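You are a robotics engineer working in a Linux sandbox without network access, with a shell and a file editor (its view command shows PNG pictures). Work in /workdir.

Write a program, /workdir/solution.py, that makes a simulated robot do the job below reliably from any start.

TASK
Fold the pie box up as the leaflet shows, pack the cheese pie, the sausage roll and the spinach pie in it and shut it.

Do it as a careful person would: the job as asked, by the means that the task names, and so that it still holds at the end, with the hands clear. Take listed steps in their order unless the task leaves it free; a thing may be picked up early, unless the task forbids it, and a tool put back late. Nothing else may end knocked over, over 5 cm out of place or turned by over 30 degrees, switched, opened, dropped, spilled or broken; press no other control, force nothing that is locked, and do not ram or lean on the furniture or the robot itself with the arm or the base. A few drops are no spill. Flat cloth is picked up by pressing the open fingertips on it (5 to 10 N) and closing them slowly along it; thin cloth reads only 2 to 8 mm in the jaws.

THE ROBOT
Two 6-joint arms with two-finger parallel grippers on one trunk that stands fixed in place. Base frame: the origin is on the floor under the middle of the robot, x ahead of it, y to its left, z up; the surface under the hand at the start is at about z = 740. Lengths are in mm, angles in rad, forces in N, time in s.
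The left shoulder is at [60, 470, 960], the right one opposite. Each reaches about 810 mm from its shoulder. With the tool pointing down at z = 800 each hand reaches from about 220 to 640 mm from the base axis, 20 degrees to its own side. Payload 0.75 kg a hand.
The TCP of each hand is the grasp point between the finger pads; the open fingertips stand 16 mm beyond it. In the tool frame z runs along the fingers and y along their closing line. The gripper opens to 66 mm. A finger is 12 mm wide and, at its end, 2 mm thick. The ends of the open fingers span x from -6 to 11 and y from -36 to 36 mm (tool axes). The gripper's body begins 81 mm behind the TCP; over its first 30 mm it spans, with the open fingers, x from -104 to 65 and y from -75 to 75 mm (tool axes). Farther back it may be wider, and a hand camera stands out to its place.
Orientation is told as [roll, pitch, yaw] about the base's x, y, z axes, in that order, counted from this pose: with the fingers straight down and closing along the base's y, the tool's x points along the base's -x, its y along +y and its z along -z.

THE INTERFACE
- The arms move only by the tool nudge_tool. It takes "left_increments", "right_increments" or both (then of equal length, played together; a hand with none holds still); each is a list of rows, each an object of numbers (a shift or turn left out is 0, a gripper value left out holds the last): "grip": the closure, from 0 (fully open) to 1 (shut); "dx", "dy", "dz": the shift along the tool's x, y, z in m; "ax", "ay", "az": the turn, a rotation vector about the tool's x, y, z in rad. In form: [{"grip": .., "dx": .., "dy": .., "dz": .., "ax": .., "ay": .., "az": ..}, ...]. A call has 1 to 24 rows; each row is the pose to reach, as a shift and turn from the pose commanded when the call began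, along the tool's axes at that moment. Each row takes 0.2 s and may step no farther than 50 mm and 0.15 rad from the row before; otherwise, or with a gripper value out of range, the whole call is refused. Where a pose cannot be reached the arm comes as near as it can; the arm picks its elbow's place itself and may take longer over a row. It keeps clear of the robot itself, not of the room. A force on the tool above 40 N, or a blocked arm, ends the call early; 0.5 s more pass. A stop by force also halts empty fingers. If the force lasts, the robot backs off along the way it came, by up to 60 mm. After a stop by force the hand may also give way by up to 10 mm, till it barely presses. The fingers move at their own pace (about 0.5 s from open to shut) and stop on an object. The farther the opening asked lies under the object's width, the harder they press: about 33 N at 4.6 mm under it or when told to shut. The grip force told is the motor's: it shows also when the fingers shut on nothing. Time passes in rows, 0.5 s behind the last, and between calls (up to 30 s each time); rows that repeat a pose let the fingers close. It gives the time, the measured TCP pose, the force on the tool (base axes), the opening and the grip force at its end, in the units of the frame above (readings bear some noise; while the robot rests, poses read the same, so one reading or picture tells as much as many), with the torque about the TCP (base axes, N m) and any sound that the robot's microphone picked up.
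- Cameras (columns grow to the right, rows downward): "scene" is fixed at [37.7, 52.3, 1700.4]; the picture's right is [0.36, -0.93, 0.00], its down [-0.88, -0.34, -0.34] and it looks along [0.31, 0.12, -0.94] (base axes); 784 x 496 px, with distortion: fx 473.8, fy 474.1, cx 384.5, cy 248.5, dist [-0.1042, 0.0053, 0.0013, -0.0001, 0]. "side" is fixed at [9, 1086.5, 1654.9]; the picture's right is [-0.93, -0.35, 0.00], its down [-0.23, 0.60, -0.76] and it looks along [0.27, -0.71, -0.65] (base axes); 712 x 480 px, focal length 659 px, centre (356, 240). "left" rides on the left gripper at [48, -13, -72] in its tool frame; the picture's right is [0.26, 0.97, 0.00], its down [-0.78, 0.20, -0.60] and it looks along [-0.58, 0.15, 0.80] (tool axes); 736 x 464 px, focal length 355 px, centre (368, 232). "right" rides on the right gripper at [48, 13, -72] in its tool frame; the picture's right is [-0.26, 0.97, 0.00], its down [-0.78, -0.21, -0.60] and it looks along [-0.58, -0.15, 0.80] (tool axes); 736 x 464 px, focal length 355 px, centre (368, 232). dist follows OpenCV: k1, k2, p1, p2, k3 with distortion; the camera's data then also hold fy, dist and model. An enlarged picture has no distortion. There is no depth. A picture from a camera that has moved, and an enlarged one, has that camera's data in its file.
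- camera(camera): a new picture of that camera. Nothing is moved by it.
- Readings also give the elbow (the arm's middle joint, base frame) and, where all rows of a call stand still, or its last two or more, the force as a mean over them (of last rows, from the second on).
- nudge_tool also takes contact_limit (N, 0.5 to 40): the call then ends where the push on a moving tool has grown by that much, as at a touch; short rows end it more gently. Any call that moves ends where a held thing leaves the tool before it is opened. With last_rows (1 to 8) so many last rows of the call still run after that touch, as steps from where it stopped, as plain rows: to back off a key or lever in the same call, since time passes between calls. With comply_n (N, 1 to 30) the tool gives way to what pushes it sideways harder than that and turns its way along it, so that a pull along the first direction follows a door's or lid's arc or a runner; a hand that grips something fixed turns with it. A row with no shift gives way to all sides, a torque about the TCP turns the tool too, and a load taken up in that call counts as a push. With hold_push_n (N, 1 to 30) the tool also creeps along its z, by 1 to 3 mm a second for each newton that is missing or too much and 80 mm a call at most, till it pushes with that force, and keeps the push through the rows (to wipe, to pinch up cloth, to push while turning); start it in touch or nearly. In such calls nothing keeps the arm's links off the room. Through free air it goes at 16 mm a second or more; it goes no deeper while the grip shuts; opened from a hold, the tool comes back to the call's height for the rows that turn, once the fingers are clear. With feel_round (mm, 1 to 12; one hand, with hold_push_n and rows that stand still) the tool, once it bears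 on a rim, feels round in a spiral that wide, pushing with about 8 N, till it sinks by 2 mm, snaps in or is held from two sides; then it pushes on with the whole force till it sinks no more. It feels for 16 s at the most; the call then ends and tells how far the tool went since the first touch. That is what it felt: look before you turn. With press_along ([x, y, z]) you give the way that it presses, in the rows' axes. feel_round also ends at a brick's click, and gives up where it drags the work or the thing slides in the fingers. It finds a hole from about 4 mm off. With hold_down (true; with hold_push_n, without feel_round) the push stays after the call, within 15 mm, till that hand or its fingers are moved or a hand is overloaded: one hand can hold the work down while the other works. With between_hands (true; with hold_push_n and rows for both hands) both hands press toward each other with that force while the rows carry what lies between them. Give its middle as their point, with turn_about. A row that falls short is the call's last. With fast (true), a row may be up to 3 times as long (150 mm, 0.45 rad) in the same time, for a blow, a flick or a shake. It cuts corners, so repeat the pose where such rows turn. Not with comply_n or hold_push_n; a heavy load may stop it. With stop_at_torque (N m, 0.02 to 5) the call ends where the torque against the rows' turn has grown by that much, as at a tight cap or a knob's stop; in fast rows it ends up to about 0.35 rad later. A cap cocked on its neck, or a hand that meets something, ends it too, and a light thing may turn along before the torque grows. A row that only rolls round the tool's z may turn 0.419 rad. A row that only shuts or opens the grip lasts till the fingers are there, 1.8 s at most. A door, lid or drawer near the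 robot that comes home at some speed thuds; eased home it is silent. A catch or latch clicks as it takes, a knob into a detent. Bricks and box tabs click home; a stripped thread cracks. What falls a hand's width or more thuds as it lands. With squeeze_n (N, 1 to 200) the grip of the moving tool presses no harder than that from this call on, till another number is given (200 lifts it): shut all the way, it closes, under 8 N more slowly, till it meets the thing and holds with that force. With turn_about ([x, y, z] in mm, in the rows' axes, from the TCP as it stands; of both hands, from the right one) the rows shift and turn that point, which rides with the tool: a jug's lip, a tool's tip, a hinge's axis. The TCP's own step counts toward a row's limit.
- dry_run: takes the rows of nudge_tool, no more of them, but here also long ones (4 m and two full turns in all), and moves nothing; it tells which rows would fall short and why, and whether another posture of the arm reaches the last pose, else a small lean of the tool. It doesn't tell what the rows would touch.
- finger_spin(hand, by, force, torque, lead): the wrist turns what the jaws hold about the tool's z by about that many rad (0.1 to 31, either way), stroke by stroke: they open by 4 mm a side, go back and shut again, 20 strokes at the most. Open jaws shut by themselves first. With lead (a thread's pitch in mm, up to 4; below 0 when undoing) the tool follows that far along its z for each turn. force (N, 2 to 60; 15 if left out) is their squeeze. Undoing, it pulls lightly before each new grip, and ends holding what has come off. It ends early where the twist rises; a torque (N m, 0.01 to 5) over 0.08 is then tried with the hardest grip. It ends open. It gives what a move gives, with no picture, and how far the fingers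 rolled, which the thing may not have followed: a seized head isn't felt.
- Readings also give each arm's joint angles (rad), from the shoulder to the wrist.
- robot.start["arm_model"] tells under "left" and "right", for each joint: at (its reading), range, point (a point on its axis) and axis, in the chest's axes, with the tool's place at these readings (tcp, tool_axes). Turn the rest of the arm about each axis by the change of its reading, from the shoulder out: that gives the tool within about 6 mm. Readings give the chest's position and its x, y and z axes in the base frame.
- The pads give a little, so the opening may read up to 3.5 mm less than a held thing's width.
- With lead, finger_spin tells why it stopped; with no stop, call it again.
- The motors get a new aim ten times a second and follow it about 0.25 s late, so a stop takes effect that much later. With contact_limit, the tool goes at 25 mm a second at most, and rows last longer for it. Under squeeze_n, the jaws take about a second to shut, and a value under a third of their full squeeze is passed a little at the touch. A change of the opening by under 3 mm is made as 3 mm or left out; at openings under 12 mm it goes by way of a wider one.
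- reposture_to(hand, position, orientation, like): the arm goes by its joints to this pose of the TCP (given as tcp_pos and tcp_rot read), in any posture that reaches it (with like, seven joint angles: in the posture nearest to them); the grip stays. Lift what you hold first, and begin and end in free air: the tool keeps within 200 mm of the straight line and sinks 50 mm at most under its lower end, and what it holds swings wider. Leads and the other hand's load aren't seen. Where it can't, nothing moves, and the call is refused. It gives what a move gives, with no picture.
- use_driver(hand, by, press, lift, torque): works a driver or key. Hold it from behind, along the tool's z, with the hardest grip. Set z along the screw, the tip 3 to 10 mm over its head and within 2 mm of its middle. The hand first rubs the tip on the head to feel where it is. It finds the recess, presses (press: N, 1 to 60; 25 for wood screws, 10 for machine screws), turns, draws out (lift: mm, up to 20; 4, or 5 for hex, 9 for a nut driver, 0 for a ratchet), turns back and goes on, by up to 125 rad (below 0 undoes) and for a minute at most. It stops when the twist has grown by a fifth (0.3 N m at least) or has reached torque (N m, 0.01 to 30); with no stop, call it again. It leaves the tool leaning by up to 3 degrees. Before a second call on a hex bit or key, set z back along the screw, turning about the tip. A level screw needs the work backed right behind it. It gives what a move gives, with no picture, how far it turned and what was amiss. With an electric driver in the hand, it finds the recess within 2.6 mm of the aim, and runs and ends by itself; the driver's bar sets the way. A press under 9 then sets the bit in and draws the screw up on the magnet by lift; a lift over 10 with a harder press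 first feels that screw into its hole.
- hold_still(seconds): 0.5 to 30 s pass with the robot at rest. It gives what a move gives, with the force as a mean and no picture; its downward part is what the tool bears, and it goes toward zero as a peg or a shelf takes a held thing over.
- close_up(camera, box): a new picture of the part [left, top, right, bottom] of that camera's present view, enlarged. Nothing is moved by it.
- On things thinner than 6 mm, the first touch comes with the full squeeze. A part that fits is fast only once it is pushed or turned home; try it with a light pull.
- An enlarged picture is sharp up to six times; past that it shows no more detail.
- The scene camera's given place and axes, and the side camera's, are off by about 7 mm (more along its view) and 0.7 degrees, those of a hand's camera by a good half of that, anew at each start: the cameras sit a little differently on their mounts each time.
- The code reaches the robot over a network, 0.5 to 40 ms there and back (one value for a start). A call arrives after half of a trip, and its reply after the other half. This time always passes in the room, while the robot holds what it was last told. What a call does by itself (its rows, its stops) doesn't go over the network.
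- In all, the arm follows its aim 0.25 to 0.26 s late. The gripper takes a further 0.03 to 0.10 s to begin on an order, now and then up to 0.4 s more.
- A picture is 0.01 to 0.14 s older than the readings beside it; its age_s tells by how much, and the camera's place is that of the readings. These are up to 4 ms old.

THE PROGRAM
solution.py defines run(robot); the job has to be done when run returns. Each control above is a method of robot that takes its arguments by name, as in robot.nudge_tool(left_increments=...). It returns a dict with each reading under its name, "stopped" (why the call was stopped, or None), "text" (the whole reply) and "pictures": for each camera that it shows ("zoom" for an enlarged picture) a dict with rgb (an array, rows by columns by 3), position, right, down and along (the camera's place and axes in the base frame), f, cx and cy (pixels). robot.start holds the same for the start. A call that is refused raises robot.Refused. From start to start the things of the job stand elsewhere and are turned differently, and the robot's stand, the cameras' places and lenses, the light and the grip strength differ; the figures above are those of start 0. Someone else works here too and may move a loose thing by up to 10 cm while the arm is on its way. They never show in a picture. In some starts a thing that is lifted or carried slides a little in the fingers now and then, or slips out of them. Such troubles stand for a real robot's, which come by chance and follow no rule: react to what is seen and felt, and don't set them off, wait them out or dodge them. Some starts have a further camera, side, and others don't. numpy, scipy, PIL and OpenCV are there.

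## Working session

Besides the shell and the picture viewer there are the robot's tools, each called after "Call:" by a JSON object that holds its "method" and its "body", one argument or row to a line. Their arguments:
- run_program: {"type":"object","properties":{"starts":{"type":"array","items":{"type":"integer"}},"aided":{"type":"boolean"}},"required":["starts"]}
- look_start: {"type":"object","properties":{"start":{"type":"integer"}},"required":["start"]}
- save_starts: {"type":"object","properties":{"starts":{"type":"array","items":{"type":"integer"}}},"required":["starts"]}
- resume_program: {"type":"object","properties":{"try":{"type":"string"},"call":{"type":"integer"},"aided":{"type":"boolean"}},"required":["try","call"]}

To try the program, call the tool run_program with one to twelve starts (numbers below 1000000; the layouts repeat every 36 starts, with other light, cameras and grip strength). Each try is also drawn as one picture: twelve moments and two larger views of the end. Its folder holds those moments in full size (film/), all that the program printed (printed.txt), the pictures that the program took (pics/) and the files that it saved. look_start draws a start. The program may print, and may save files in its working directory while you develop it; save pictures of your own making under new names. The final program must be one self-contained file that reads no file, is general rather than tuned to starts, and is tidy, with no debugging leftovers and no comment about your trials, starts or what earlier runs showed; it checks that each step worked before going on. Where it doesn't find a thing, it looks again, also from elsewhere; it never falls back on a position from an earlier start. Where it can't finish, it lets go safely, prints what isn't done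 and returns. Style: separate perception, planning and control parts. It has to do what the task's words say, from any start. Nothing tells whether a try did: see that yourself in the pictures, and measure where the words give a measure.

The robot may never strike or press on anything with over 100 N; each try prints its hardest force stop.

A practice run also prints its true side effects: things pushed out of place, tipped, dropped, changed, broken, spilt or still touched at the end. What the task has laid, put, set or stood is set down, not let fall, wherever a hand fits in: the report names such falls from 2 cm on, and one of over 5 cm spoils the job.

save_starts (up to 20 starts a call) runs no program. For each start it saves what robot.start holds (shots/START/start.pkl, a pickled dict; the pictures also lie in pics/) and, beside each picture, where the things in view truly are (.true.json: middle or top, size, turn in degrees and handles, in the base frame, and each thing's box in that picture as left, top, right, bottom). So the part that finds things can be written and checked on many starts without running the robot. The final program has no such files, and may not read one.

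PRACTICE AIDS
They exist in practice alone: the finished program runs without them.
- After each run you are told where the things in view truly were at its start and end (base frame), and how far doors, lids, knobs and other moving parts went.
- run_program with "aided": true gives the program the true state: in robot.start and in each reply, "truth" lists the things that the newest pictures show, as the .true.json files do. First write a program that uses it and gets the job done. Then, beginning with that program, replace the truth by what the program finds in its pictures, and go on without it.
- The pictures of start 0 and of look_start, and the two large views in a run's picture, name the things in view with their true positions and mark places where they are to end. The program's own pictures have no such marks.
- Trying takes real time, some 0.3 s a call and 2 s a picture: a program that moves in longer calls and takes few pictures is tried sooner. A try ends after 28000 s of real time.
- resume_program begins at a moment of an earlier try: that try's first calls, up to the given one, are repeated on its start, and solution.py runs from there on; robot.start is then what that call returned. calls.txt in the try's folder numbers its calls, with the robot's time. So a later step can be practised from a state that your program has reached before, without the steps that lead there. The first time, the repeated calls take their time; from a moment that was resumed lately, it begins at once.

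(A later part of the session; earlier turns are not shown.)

```bash
cd /workdir; ls src dev; wc -l src/* dev/*.py
```

```text
dev:
cal1.pkl
cal1.py
cal2.py
cal3.py
cal_s1.py
dp.py
e1.py
e10.py
e11.py
e12.py
e13.py
e14.py
e15.py
e16.py
e17.py
e18.py
e19.py
e2.py
e3.py
e4.py
e5.py
e6.py
e7.py
e8.py
e9.py
fake.py
kin.py
lib0.py
mont.py
off.py
sil.py
stiff.py
stiff2.py
stiff3.py
vis.py
x0.py
x1.py
x2.py

src:
a_geo.py
b_box.py
c_arm.py
d_space.py
e_motion.py
  140 src/a_geo.py
   88 src/b_box.py
  116 src/c_arm.py
  116 src/d_space.py
  159 src/e_motion.py
   58 dev/cal1.py
   39 dev/cal2.py
   20 dev/cal3.py
    1 dev/cal_s1.py
   39 dev/dp.py
   15 dev/e1.py
   10 dev/e10.py
    9 dev/e11.py
    3 dev/e12.py
   15 dev/e13.py
   10 dev/e14.py
   11 dev/e15.py
    5 dev/e16.py
    2 dev/e17.py
    8 dev/e18.py
    4 dev/e19.py
   10 dev/e2.py
   44 dev/e3.py
    9 dev/e4.py
   13 dev/e5.py
   18 dev/e6.py
    8 dev/e7.py
   13 dev/e8.py
   13 dev/e9.py
   47 dev/fake.py
   21 dev/kin.py
   83 dev/lib0.py
   16 dev/mont.py
    2 dev/off.py
   11 dev/sil.py
   26 dev/stiff.py
   23 dev/stiff2.py
   13 dev/stiff3.py
   28 dev/vis.py
  139 dev/x0.py
  155 dev/x1.py
   63 dev/x2.py
 1623 total
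```

```bash
cd /workdir; cat src/a_geo.py src/b_box.py src/c_arm.py
```

```text
from copy import copy
from functools import lru_cache

import cv2
import numpy as np
from scipy.ndimage import map_coordinates
from scipy.optimize import least_squares
from scipy.sparse.csgraph import dijkstra
from scipy.spatial.transform import Rotation

rad, deg = np.radians, np.degrees

TABLE = 740.0
UP = np.array([0.0, 0.0, 1.0])
HANDS = ("left", "right")
FINGERS_DOWN = np.diag([-1.0, 1.0, -1.0])


def vec(*values):
    return np.array(values, float)


def norm(v):
    return float(np.linalg.norm(v))


def unit(v):
    return np.asarray(v, float) / norm(v)


def cross_matrix(v):
    return np.array([[0.0, -v[2], v[1]], [v[2], 0.0, -v[0]], [-v[1], v[0], 0.0]])


def turn(v):
    """The rotation matrix of a rotation vector."""
    return cv2.Rodrigues(np.asarray(v, float))[0]


def turn_vector(R):
    return Rotation.from_matrix(R).as_rotvec()


def nearest_rotation(M):
    U, _, V = np.linalg.svd(M)
    return U @ V


def wrap(angle):
    return (angle + np.pi) % (2 * np.pi) - np.pi


class Pose:
    """A rigid frame: rotation R and place p."""

    def __init__(self, p=(0, 0, 0), R=None):
        self.p = np.array(p, float)
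        self.R = np.eye(3) if R is None else R

    def __call__(self, points):
        return np.asarray(points, float) @ self.R.T + self.p

    def __matmul__(self, other):
        return Pose(self(other.p), self.R @ other.R)

    def __add__(self, shift):
        return Pose(self.p + shift, self.R)

    def inverse(self):
        return Pose(-self.R.T @ self.p, self.R.T)

    def toward(self, other, share):
        w = turn_vector(other.R @ self.R.T)
        return Pose(self.p + share * (other.p - self.p), turn(share * w) @ self.R)

    def gap(self, other):
        return norm(other.p - self.p), norm(turn_vector(other.R @ self.R.T))


def small_pose(x):
    return Pose(x[:3], turn(x[3:]))


def on_table(x, y, yaw):
    return Pose((x, y, TABLE), turn((0, 0, yaw)))



class Solid:
    """A convex solid: its bounding planes (outward normals and offsets) and points along its edges."""

    PLANES = 12

    def __init__(self, normals, offsets, points):
        index = np.minimum(np.arange(self.PLANES), len(offsets) - 1)
        lengths = np.linalg.norm(np.array(normals, float), axis=1)
        self.normals, self.offsets = (np.array(normals) / lengths[:, None])[index], (offsets / lengths)[index]
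        self.points = np.array(points, float)

    def placed(self, pose):
        solid = copy(self)
        solid.normals = self.normals @ pose.R.T
        solid.offsets, solid.points = self.offsets + solid.normals @ pose.p, pose(self.points)
        return solid


def frustum(lower, upper, spacing=20):
    """The solid between two level rectangles, each given as (x0, x1, y0, y1, z)."""
    slope = (np.array(upper[:4], float) - lower[:4]) / (upper[4] - lower[4])
    normals, offsets = [-UP, UP], [-lower[4], upper[4]]
    for i, (axis, sign) in enumerate(((0, -1), (0, 1), (1, -1), (1, 1))):
        normals.append(sign * (np.eye(3)[axis] - slope[i] * UP))
        offsets.append(sign * (lower[i] - slope[i] * lower[4]))
    ends = [np.array([(x0, y0, z), (x1, y0, z), (x1, y1, z), (x0, y1, z)], float) for x0, x1, y0, y1, z in (lower, upper)]
    edges = [(a, b) for end in ends for a, b in zip(end, np.roll(end, 1, 0))] + list(zip(*ends))
    points = [np.linspace(a, b, 2 + int(norm(b - a) / spacing)) for a, b in edges]
    return Solid(normals, offsets, np.unique(np.vstack(points), axis=0))


def block(x0, x1, y0, y1, z0, z1, spacing=20):
    return frustum((x0, x1, y0, y1, z0), (x0, x1, y0, y1, z1), spacing)


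class Solids:
    """Named solids, stacked so that all their distances from others are found at once."""

    def __init__(self, solids):
        self.names = list(solids)
        self.normals = np.vstack([s.normals for s in solids.values()]).astype(np.float32)
        self.offsets = np.concatenate([s.offsets for s in solids.values()]).astype(np.float32)
        self.points = np.vstack([s.points for s in solids.values()]).astype(np.float32)
        self.starts = np.cumsum([0] + [len(s.points) for s in solids.values()])[:-1]

    def reach(self, other):
        outside = (self.normals @ other.points.T - self.offsets[:, None]).reshape(len(self.names), Solid.PLANES, -1)
        return np.minimum.reduceat(outside.max(1), other.starts, axis=1)

    def gaps(self, other):
        """The distance of each solid here from each solid there, on the low side; below zero where they overlap."""
        return np.minimum(self.reach(other), other.reach(self).T)


class Panel:
    """One panel of the blank: its outline on the flat blank and the crease by which it hangs on its parent.

    On the blank, u runs along the box's long side to its right and v toward the lid.
    """

    def __init__(self, parent, outward, hinge, outline):
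        self.parent, self.hinge = parent, hinge
        self.outward = vec(*outward, 0)
        self.axis = np.cross(self.outward, UP)
        self.pivot = self.outward * hinge + UP
        corners = np.array(outline, float)
        if cv2.contourArea(corners.astype(np.float32), oriented=True) < 0:
            corners = corners[::-1]
        self.corners = np.c_[corners, np.ones(len(corners))]
        rim, normals = [], []
        for a, b in zip(self.corners, np.roll(self.corners, -1, 0)):
            count = max(1, round(norm(b - a) / 4))
            rim += [a + (b - a) * (i + 0.5) / count for i in range(count)]
            normals += [np.cross(unit(b - a), UP)] * count
        self.rim, self.normals = np.array(rim), np.array(normals)
        hull = cv2.approxPolyDP(cv2.convexHull(corners.astype(np.float32)), 2.0, True)[:, 0].astype(float)
        sides = [np.cross(unit(np.r_[b - a, 0]), UP) for a, b in zip(hull, np.roll(hull, -1, 0))]
        self.solid = Solid([UP, -UP] + sides, [2, 0] + [n[:2] @ a for n, a in zip(sides, hull)], self.rim[::2])

    def folded(self, angle):
        R = turn(self.axis * angle)
        return Pose(self.pivot - R @ self.pivot, R)


def mirrored(half):
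    return half + [(-u, v) for u, v in half[::-1]]


def blank_panels():
    ear = [(88.5, 60.2), (139, 60.3), (143, 64.8), (143, 105), (118, 119), (88.5, 121)]
    wing = [(83, 124.3), (91.7, 125.8), (101.3, 130), (111.7, 137.6), (120, 146.3), (128, 156.3), (138.1, 172),
            (138.1, 212.4), (83, 232)]
    notch = [(4, -112.3), (8.7, -116.2), (11, -122.7)]
    panels = {
        "floor": Panel(None, (0, 1), 0, mirrored([(90.7, -58.5), (90.7, 58.5)])),
        "front": Panel("floor", (0, -1), 58.5, mirrored(notch + [(88.5, -122.7), (88.5, -58.5)])),
        "back": Panel("floor", (0, 1), 58.5, mirrored([(88.5, 58.5), (88.5, 122.7)])),
        "lid": Panel("back", (0, 1), 122.7, mirrored([(83, 122.7), (83, 236.5)])),
        "tuck": Panel("lid", (0, 1), 236.5, mirrored([(78.6, 236.5), (78.6, 273), (76.4, 282.5), (71, 289.2),
                                                     (65, 293.3), (56.5, 294.8)])),
    }
    for name, s in SIDES.items():
        def add(part, parent, hinge, outline):
            panels[name + " " + part] = Panel(parent, (s, 0), hinge, [(s * u, v) for u, v in outline])

        add("front ear", "front", 88.5, [(u, -v) for u, v in ear])
        add("back ear", "back", 88.5, ear)
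        add("outer", "floor", 90.7, [(90.7, -59.4), (154.8, -59.4), (154.8, 59.4), (90.7, 59.4)])
        add("top", name + " outer", 154.8, [(154.8, -56.3), (159.6, -56.3), (159.6, 56.3), (154.8, 56.3)])
        tab = [(222.3, 53.3), (222.3, 43), (224, 41), (224, 21), (222.3, 19)]
        add("inner", name + " top", 159.6, [(159.6, 56.3)] + tab + [(u, -v) for u, v in tab[::-1]] + [(159.6, -56.3)])
        add("wing", "lid", 83, wing)
    return panels


SIDES = {"left": -1, "right": 1}
PANELS = blank_panels()


class Box:
    """The state of the box: where its floor lies and how far each crease is folded, in degrees."""

    def __init__(self, pose, angles=None):
        self.pose = pose
        self.angles = {**dict.fromkeys(PANELS, 0.0), **(angles or {})}

    @property
    def yaw(self):
        return np.arctan2(self.pose.R[1, 0], self.pose.R[0, 0])

    def but(self, angles):
        return Box(self.pose, {**self.angles, **angles})

    def frames(self):
        """For each panel, the pose that takes points of the flat blank to where they are now."""
        frames = {None: self.pose}
        for name, panel in PANELS.items():
            frames[name] = frames[panel.parent] @ panel.folded(rad(self.angles[name]))
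        del frames[None]
        return frames

JOINTS = [0, 1, 3, 4, 5, 6]
WRIST = 200.0
TIP = vec(2, 0, 16)
COMPLIANCE = 0.001 / vec(76, 265, 227, 57, 100, 12)
SAG = vec(0, -2.2, -3.2, -0.6, -1, 0), vec(0, 32, 37.5, 90, 42, 103)
FRICTION = vec(3.3, 1.8, 6.8, 2.4, 2.9, 5), vec(0, 15.5, 0, 0, 0, 0)


class Arm:
    """Kinematics of one arm. Joint angles are readings, poses are where the tool truly is."""

    def __init__(self, name, start):
        model = start["arm_model"][name]
        chest = Pose(start["chest position"], nearest_rotation(np.array(start["chest axes"]).T))
        self.name = name
        self.zero = np.array(model["at"])[JOINTS]
        self.limits = np.array(model["range"])[JOINTS]
        self.points = chest(np.array(model["point"])[JOINTS])
        self.axes = np.array([chest.R @ unit(a) for a in np.array(model["axis"])[JOINTS]])
        self.tool = chest @ Pose(model["tcp"], nearest_rotation(np.array(model["tool_axes"]).T))
        self.shoulder = self.points[1]
        self.side = np.sign(self.shoulder[1])
        self.offsets = np.zeros(6)
        self.stand = Pose()
        self.mount = Pose()
        self.q = self.zero.copy()
        self.home = self.posture(Pose((330, self.side * 450, 1030), FINGERS_DOWN))

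    def gate(self, over):
        """The posture, high up, from which the wrist is turned over or back."""
        return np.r_[self.home[:3], -1.2 * self.side, -0.3 if over else 0.3, 0.6 * self.side]

    def chain(self, q):
        """The nominal tool pose with the joints' axes and points."""
        R, t = np.eye(3), np.zeros(3)
        axes, points = np.empty((6, 3)), np.empty((6, 3))
        for i in range(6):
            axes[i], points[i] = R @ self.axes[i], R @ self.points[i] + t
            R = R @ turn(self.axes[i] * (q[i] - self.zero[i]))
            t = points[i] - R @ self.points[i]
        return Pose(t, R) @ self.tool, axes, points

    def nominal(self, q):
        return self.chain(q)[0]

    def pose(self, q=None):
        return self.stand @ self.nominal((self.q if q is None else q) + self.offsets)

    def refined(self, q, place):
        """The coarse joint readings made to agree with the finer reading of the tool's place."""
        pose, axes, points = self.chain(q)
        J = np.cross(axes, pose.p - points).T
        return q + J.T @ np.linalg.solve(J @ J.T + 3000 * np.eye(3), place - pose.p)

    def loaded(self, q, force, tip=TIP):
        """The posture to aim at so that the tip, held back at q, pushes with that force."""
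        pose, axes, points = self.chain(q)
        return q + COMPLIANCE * (np.cross(axes, pose(tip) - points) @ force)

    def lag(self, q, way):
        """How far the joints come to rest from their command, by weight and by friction against the way they went."""
        pose, axes, points = self.chain(q)
        lever = np.zeros(6)
        for place, weight, joints in ((points[2], 0.3, 2), (points[4], 0.3, 3), (pose((-15, 0, -110)), 1.0, 6)):
            lever[:joints] -= weight * np.cross(axes, place - points)[:joints, 2] / 1000
        return (SAG[0] + SAG[1] * lever - way * (FRICTION[0] + FRICTION[1] * np.abs(lever))) / 1000

    def comfort(self, q):
        """The joints' limits, less stretched postures and those near which the wrist would turn over."""
        low, high = self.limits.T + vec(0.06, -0.06)[:, None]
        low[2] = 0.55
        if q[4] > 0:
            low[3], high[3], low[4] = -2.3, 2.3, 0.25
        else:
            high[4] = -0.25
        return low, high

    def solve(self, pose, seed, tip=TIP, slack=0.01):
        """Joint readings that bring the tip to its place in the pose, or None.

        Joint limits and stretched or singular postures are kept off; for that the tool may turn by slack.
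        """
        goal = self.stand.inverse() @ pose
        low, high = self.comfort(seed) + self.offsets
        place, q = goal(tip), np.clip(seed + self.offsets, low, high)
        for _ in range(40):
            now, axes, points = self.chain(q)
            error = np.r_[place - now(tip), 20 * turn_vector(goal.R @ now.R.T)]
            J = np.vstack([np.cross(axes, now(tip) - points).T, 20 * axes.T])
            free = np.ones(6, bool)
            for _ in range(3):
                step = np.linalg.solve((J * free).T @ (J * free) + 0.3 * np.eye(6), (J * free).T @ error)
                free &= ~((q <= low) & (step < 0) | (q >= high) & (step > 0))
            if np.abs(step).max() < 2e-4:
                break
            q = np.clip(q + step * min(1.0, 0.4 / np.abs(step).max()), low, high)
        return q - self.offsets if norm(error[:3]) < 1.5 and norm(error[3:]) < 20 * slack else None

    def posture(self, pose, tip=TIP, slack=0.01, over=False):
        """The same without a posture to start from; with over, the wrist is turned over."""
        wrist = pose.p - WRIST * pose.R[:, 2] - self.shoulder
        if norm(wrist) > 600 + 200 * slack:
            return None
        q = vec(np.arctan2(wrist[1], wrist[0]) * self.axes[0, 2], 0.3, 1.5, 0, 1.2, 0)
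        if over:
            q[3:5] = -2.2 * self.side, -1.2
        now = self.nominal(q)
        tilted = turn(np.cross(now.R[:, 2], pose.R[:, 2])) @ now.R
        roll = turn_vector(tilted.T @ pose.R)[2] * np.sign(self.axes[5] @ self.tool.R[:, 2])
        for guess in [roll] + [roll - np.sign(roll) * 2 * np.pi] * int(abs(roll) > 2):
            q[5] = guess
            found = self.solve(pose, q, tip, slack)
            if found is not None:
                return found
        return None
```

```bash
cd /workdir; cat src/d_space.py src/e_motion.py
```

```text
OPEN = 66.0
OTHER = {"left": "right", "right": "left"}
ROOM = {"table": block(170, 900, -900, 900, 700, TABLE, 3000), "deck": block(-400, 184, -800, 800, 760, 838, 25)}
FOREARM = block(-32, 32, -32, 32, -20, 320, 40)


@lru_cache(None)
def gripper_parts(width):
    """The parts of the gripper in its tool frame."""
    parts = {}
    for name, s in (("plus", 1), ("minus", -1)):
        def cut(x0, x1, y0, y1, back):
            return (x0, x1, *sorted((s * (width / 2 + y0), s * (width / 2 + y1))), TIP[2] - back)

        parts[name + " finger"] = frustum(cut(-24, 21, 4.5, 28, 53), cut(-4.5, 8.5, 0, 2, 0), 12)
        parts[name + " knuckle"] = frustum(cut(-36, 27, 0, 32, 92), cut(-24, 21, 0, 28, 53))
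    for name, (x0, x1, y, near, far) in {"rail": (-40, 26, 75, 92, 118), "camera": (26, 62, 25, 84, 112),
                                         "housing": (-117, -30, 23, 108, 158), "wrist": (-32, 32, 32, 118, 230)}.items():
        parts[name] = block(x0, x1, -y, y, TIP[2] - far, TIP[2] - near, 25)
    return parts


def arm_parts(arm, q, width):
    pose = arm.pose(q)
    parts = {name: part.placed(pose) for name, part in gripper_parts(round(width)).items()}
    joints = arm.chain(q)[2]
    wrist = pose.p - WRIST * pose.R[:, 2]
    z = unit(joints[3] - wrist)
    x = unit(np.cross(z, UP))
    parts["forearm"] = FOREARM.placed(Pose(wrist, np.stack([x, np.cross(z, x), z], 1)))
    return parts


def tool_pose(point, lean, tilt, spin, tip=TIP):
    """The pose that puts a fingertip at the point, the tool's top tilted toward the azimuth lean (all in degrees).

    With no spin, the finger on the tool's +y side is the lower one.
    """
    outward = vec(np.cos(rad(lean)), np.sin(rad(lean)), 0)
    z = -outward * np.sin(rad(tilt)) - UP * np.cos(rad(tilt))
    y = outward * np.cos(rad(tilt)) - UP * np.sin(rad(tilt))
    R = np.stack([np.cross(y, z), y, z], 1) @ turn((0, 0, rad(spin)))
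    return Pose(point - R @ tip, R)


class Space:
    """What stands around one arm, to tell how clear of it a posture is."""

    def __init__(self, arm, things, box=None):
        self.arm = arm
        solids = {**ROOM, **things}
        for name, frame in (box.frames() if box else {}).items():
            if frame(PANELS[name].corners)[:, 2].max() > TABLE + 5:
                solids[name] = PANELS[name].solid.placed(frame)
        self.solids = Solids(solids)

    def nearest(self, q, width, touch=()):
        """The least gap with its part and thing. The fingers may meet what is named in touch."""
        parts = Solids(arm_parts(self.arm, q, width))
        gaps = parts.gaps(self.solids)
        for j, name in enumerate(self.solids.names):
            if name in touch:
                gaps[[part.endswith("finger") for part in parts.names], j] = 99
            elif name.startswith("other"):
                gaps[:, j] -= 10
        i, j = np.unravel_index(gaps.argmin(), gaps.shape)
        return float(gaps[i, j]), parts.names[i], self.solids.names[j]

    def gap(self, q, width, touch=()):
        return self.nearest(q, width, touch)[0]

    def stride(self, a, b):
        """Roughly how far any part of the hand goes from one posture to the other."""
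        return norm((b - a) * (550, 550, 400, 170, 230, 120))

    def route(self, start, goal, width, margin=25):
        """Postures to swing through from start to goal, or None."""
        arm = self.arm
        ends = [(q, arm.pose(q).p, min(self.gap(q, width) - 2, margin)) for q in (start, goal)]
        nodes = [start, goal, arm.home if start[4] > 0 else arm.gate(True)]
        for q in (start, goal):
            pose = arm.pose(q)
            back, inward = -pose.R[:, 2], unit((arm.shoulder - pose.p) * (1, 1, 0))
            for shift in (50 * back, 110 * back, 60 * UP, 130 * UP, 200 * UP + 50 * inward, 290 * UP + 110 * inward,
                          110 * back + 110 * UP, 200 * back + 30 * UP, 130 * UP + 150 * arm.side * vec(0, 1, 0)):
                found = arm.solve(pose + shift, q, slack=0.5)
                if found is not None and self.gap(found, width) > min(margin, ends[0][2] + 10, ends[1][2] + 10):
                    nodes.append(found)

        def clear(a, b):
            count = 1 + int(self.stride(a, b) / 18)
            for i in sorted(range(1, count), key=lambda i: -(i & -i)):
                q = a + (b - a) * i / count
                need = min([margin] + [gap + 0.15 * self.stride(q, end) for end, _, gap in ends])
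                if self.gap(q, width) < need:
                    return False
            return True

        cost = np.array([[self.stride(a, b) + 60 for b in nodes] for a in nodes])
        checked = set()
        while True:
            lengths, before = dijkstra(cost, indices=0, return_predecessors=True)
            if not np.isfinite(lengths[1]):
                return None
            path = [1]
            while path[0] != 0:
                path.insert(0, before[path[0]])
            for i, j in zip(path, path[1:]):
                if (i, j) not in checked and not clear(nodes[i], nodes[j]):
                    cost[i, j] = cost[j, i] = 0
                    break
                checked.add((i, j))
            else:
                return [nodes[i] for i in path[1:]]


class Trouble(Exception):
    """A step that did not go as planned."""


STIFFNESS = 2.0


class Motion:
    """Moves the arms along paths of true tool poses, making up for the joints' sag and friction."""

    def __init__(self, robot):
        self.robot = robot
        self.arms = {h: Arm(h, robot.start) for h in HANDS}
        self.read(robot.start)
        self.aim, self.goal, self.way, self.sure = {}, {}, {}, {}
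        for hand in HANDS:
            self.forget(hand)
            self.sure[hand] = False

    def read(self, reply):
        self.reply = reply
        for hand, arm in self.arms.items():
            arm.q = arm.refined(np.array(reply[hand + "_joint angles"])[JOINTS], reply[hand + "_tcp_pos"])
        return reply

    def forget(self, hand):
        """Takes the arm's command to be where the arm is."""
        arm = self.arms[hand]
        self.aim[hand], self.goal[hand], self.way[hand] = arm.nominal(arm.q), arm.q.copy(), np.zeros(6)
        self.sure[hand] = False

    def pose(self, hand):
        return self.arms[hand].pose()

    def meant(self, hand):
        """The pose that the hand was last sent to."""
        return self.arms[hand].pose(self.goal[hand])

    def force(self, hand):
        return np.array(self.reply[hand + "_contact_force"], float)

    def width(self, hand):
        return self.reply[hand + "_width"]

    def postures(self, hand, poses, tip=TIP, slack=0.06):
        arm, result = self.arms[hand], [self.goal[hand]]
        for pose in poses:
            q = arm.solve(pose, result[-1], tip, slack)
            if q is None:
                raise Trouble("the %s hand cannot reach %s" % (hand, np.round(pose.p)))
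            result.append(q)
        return result[1:]

    def command(self, hand, q):
        """The pose to command so that the arm goes on to the posture."""
        arm = self.arms[hand]
        self.way[hand] = np.clip(self.way[hand] + (q - self.goal[hand]) / 0.004, -1, 1)
        self.goal[hand] = q
        low, high = arm.limits.T
        return arm.nominal(np.clip(q - arm.lag(q, self.way[hand]), low + 0.005, high - 0.005))

    def play(self, rows, grip=None, press=None, **options):
        """Plays rows of joint postures, {hand: [q]}; tells why the call was stopped, if it was."""
        count = max(len(r) for r in rows.values())
        for first in range(0, count, 24):
            request, played = {}, {}
            for hand, postures in rows.items():
                played[hand] = [(self.goal[hand], self.aim[hand])]
                for i in range(first, min(first + 24, count)):
                    q = postures[min(i, len(postures) - 1)]
                    played[hand].append((q, self.within_step(played[hand][-1][1], self.command(hand, q))))
                closures = np.broadcast_to((grip or {}).get(hand), count)[first:]
                request[hand + "_increments"] = [self.row(hand, pose, closure)
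                                                 for (_, pose), closure in zip(played[hand][1:], closures)]
                if press is not None:
                    options["press_along"] = (self.aim[hand].R.T @ press).tolist()
            reply = self.read(self.robot.nudge_tool(**request, **options))
            self.follow(played, press, options.get("hold_push_n", 0))
            if reply["stopped"]:
                return reply["stopped"]
        return None

    def follow(self, played, press, push):
        """Works out where the last call has left the commands."""
        stop = self.reply["stopped"] or ""
        on_line = "lies on the row's line" in stop
        for hand, arm in self.arms.items():
            if "force" in stop and not on_line or hand + " hand out of reach" in self.reply["text"]:
                self.forget(hand)
            elif hand in played:
                now = arm.nominal(arm.q)
                self.aim[hand] = played[hand][-1][1]
                if stop:
                    marks = [pose for _, pose in played[hand]]
                    between = [a.toward(b, s) for a, b in zip(marks, marks[1:]) for s in np.linspace(0, 1, 9)]
                    self.aim[hand] = min(between, key=lambda pose: norm(pose.p - now.p))
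                    self.goal[hand], self.sure[hand] = arm.q.copy(), False
                if press is not None:
                    crept = press * ((now.p - arm.nominal(self.goal[hand]).p) @ press)
                    self.aim[hand] += crept + press * push / STIFFNESS
                    q = arm.solve(self.meant(hand) + crept, self.goal[hand], slack=0.3)
                    self.goal[hand], self.sure[hand] = arm.q.copy() if q is None else q, False

    @staticmethod
    def within_step(start, pose):
        shift, angle = start.gap(pose)
        return start.toward(pose, min(1.0, 49 / max(shift, 1e-9), 0.147 / max(angle, 1e-9)))

    def row(self, hand, pose, grip):
        step = self.aim[hand].inverse() @ pose
        values = np.r_[step.p / 1000, turn_vector(step.R)]
        row = {key: float(v) for key, v in zip(("dx", "dy", "dz", "ax", "ay", "az"), values)}
        if grip is not None:
            row["grip"] = float(grip)
        return row

    def regain(self, hand):
        """In free air: sets the command anew in absolute terms, once it is no longer known exactly."""
        if not self.sure[hand]:
            self.reposture(hand, self.goal[hand])

    def reposture(self, hand, q):
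        pose = self.command(hand, q)
        angles = Rotation.from_matrix(pose.R @ FINGERS_DOWN).as_euler("xyz")
        self.read(self.robot.reposture_to(hand=hand, position=pose.p.tolist(), orientation=angles.tolist(),
                                          like=np.insert(q, 2, 0).tolist()))
        self.aim[hand], self.sure[hand] = pose, True

    def line(self, hand, *poses, step=30.0, rest=0, tip=TIP):
        """Postures along straight lines from the present goal through the poses."""
        path, start = [], self.meant(hand)
        for pose in poses:
            shift, angle = start.gap(pose)
            count = max(1, int(np.ceil(max(shift / step, angle / 0.12))))
            path += [start.toward(pose, (i + 1) / count) for i in range(count)]
            start = pose
        return self.postures(hand, path + [start] * rest, tip)

    def swing(self, hand, *goals):
        """Postures along straight lines in joint space."""
        arm, path = self.arms[hand], []
        start = self.goal[hand]
        for goal in goals:
            marks = [arm.nominal(start + (goal - start) * s) for s in np.linspace(0, 1, 13)]
            gaps = np.array([a.gap(b) for a, b in zip(marks, marks[1:])])
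            effort = np.r_[0, np.cumsum(np.maximum(gaps[:, 0] / 38, gaps[:, 1] / 0.125) + 1e-6)]
            count = int(np.ceil(effort[-1]))
            shares = np.interp(np.linspace(0, effort[-1], count + 1)[1:], effort, np.linspace(0, 1, 13))
            path += [start + (goal - start) * s for s in shares]
            start = goal
        return path

    def move(self, hand, *poses, step=30.0, rest=0, grip=None, **options):
        return self.play({hand: self.line(hand, *poses, step=step, rest=rest)}, {hand: grip}, **options)

    def wait(self, seconds):
        self.read(self.robot.hold_still(seconds=seconds))
```

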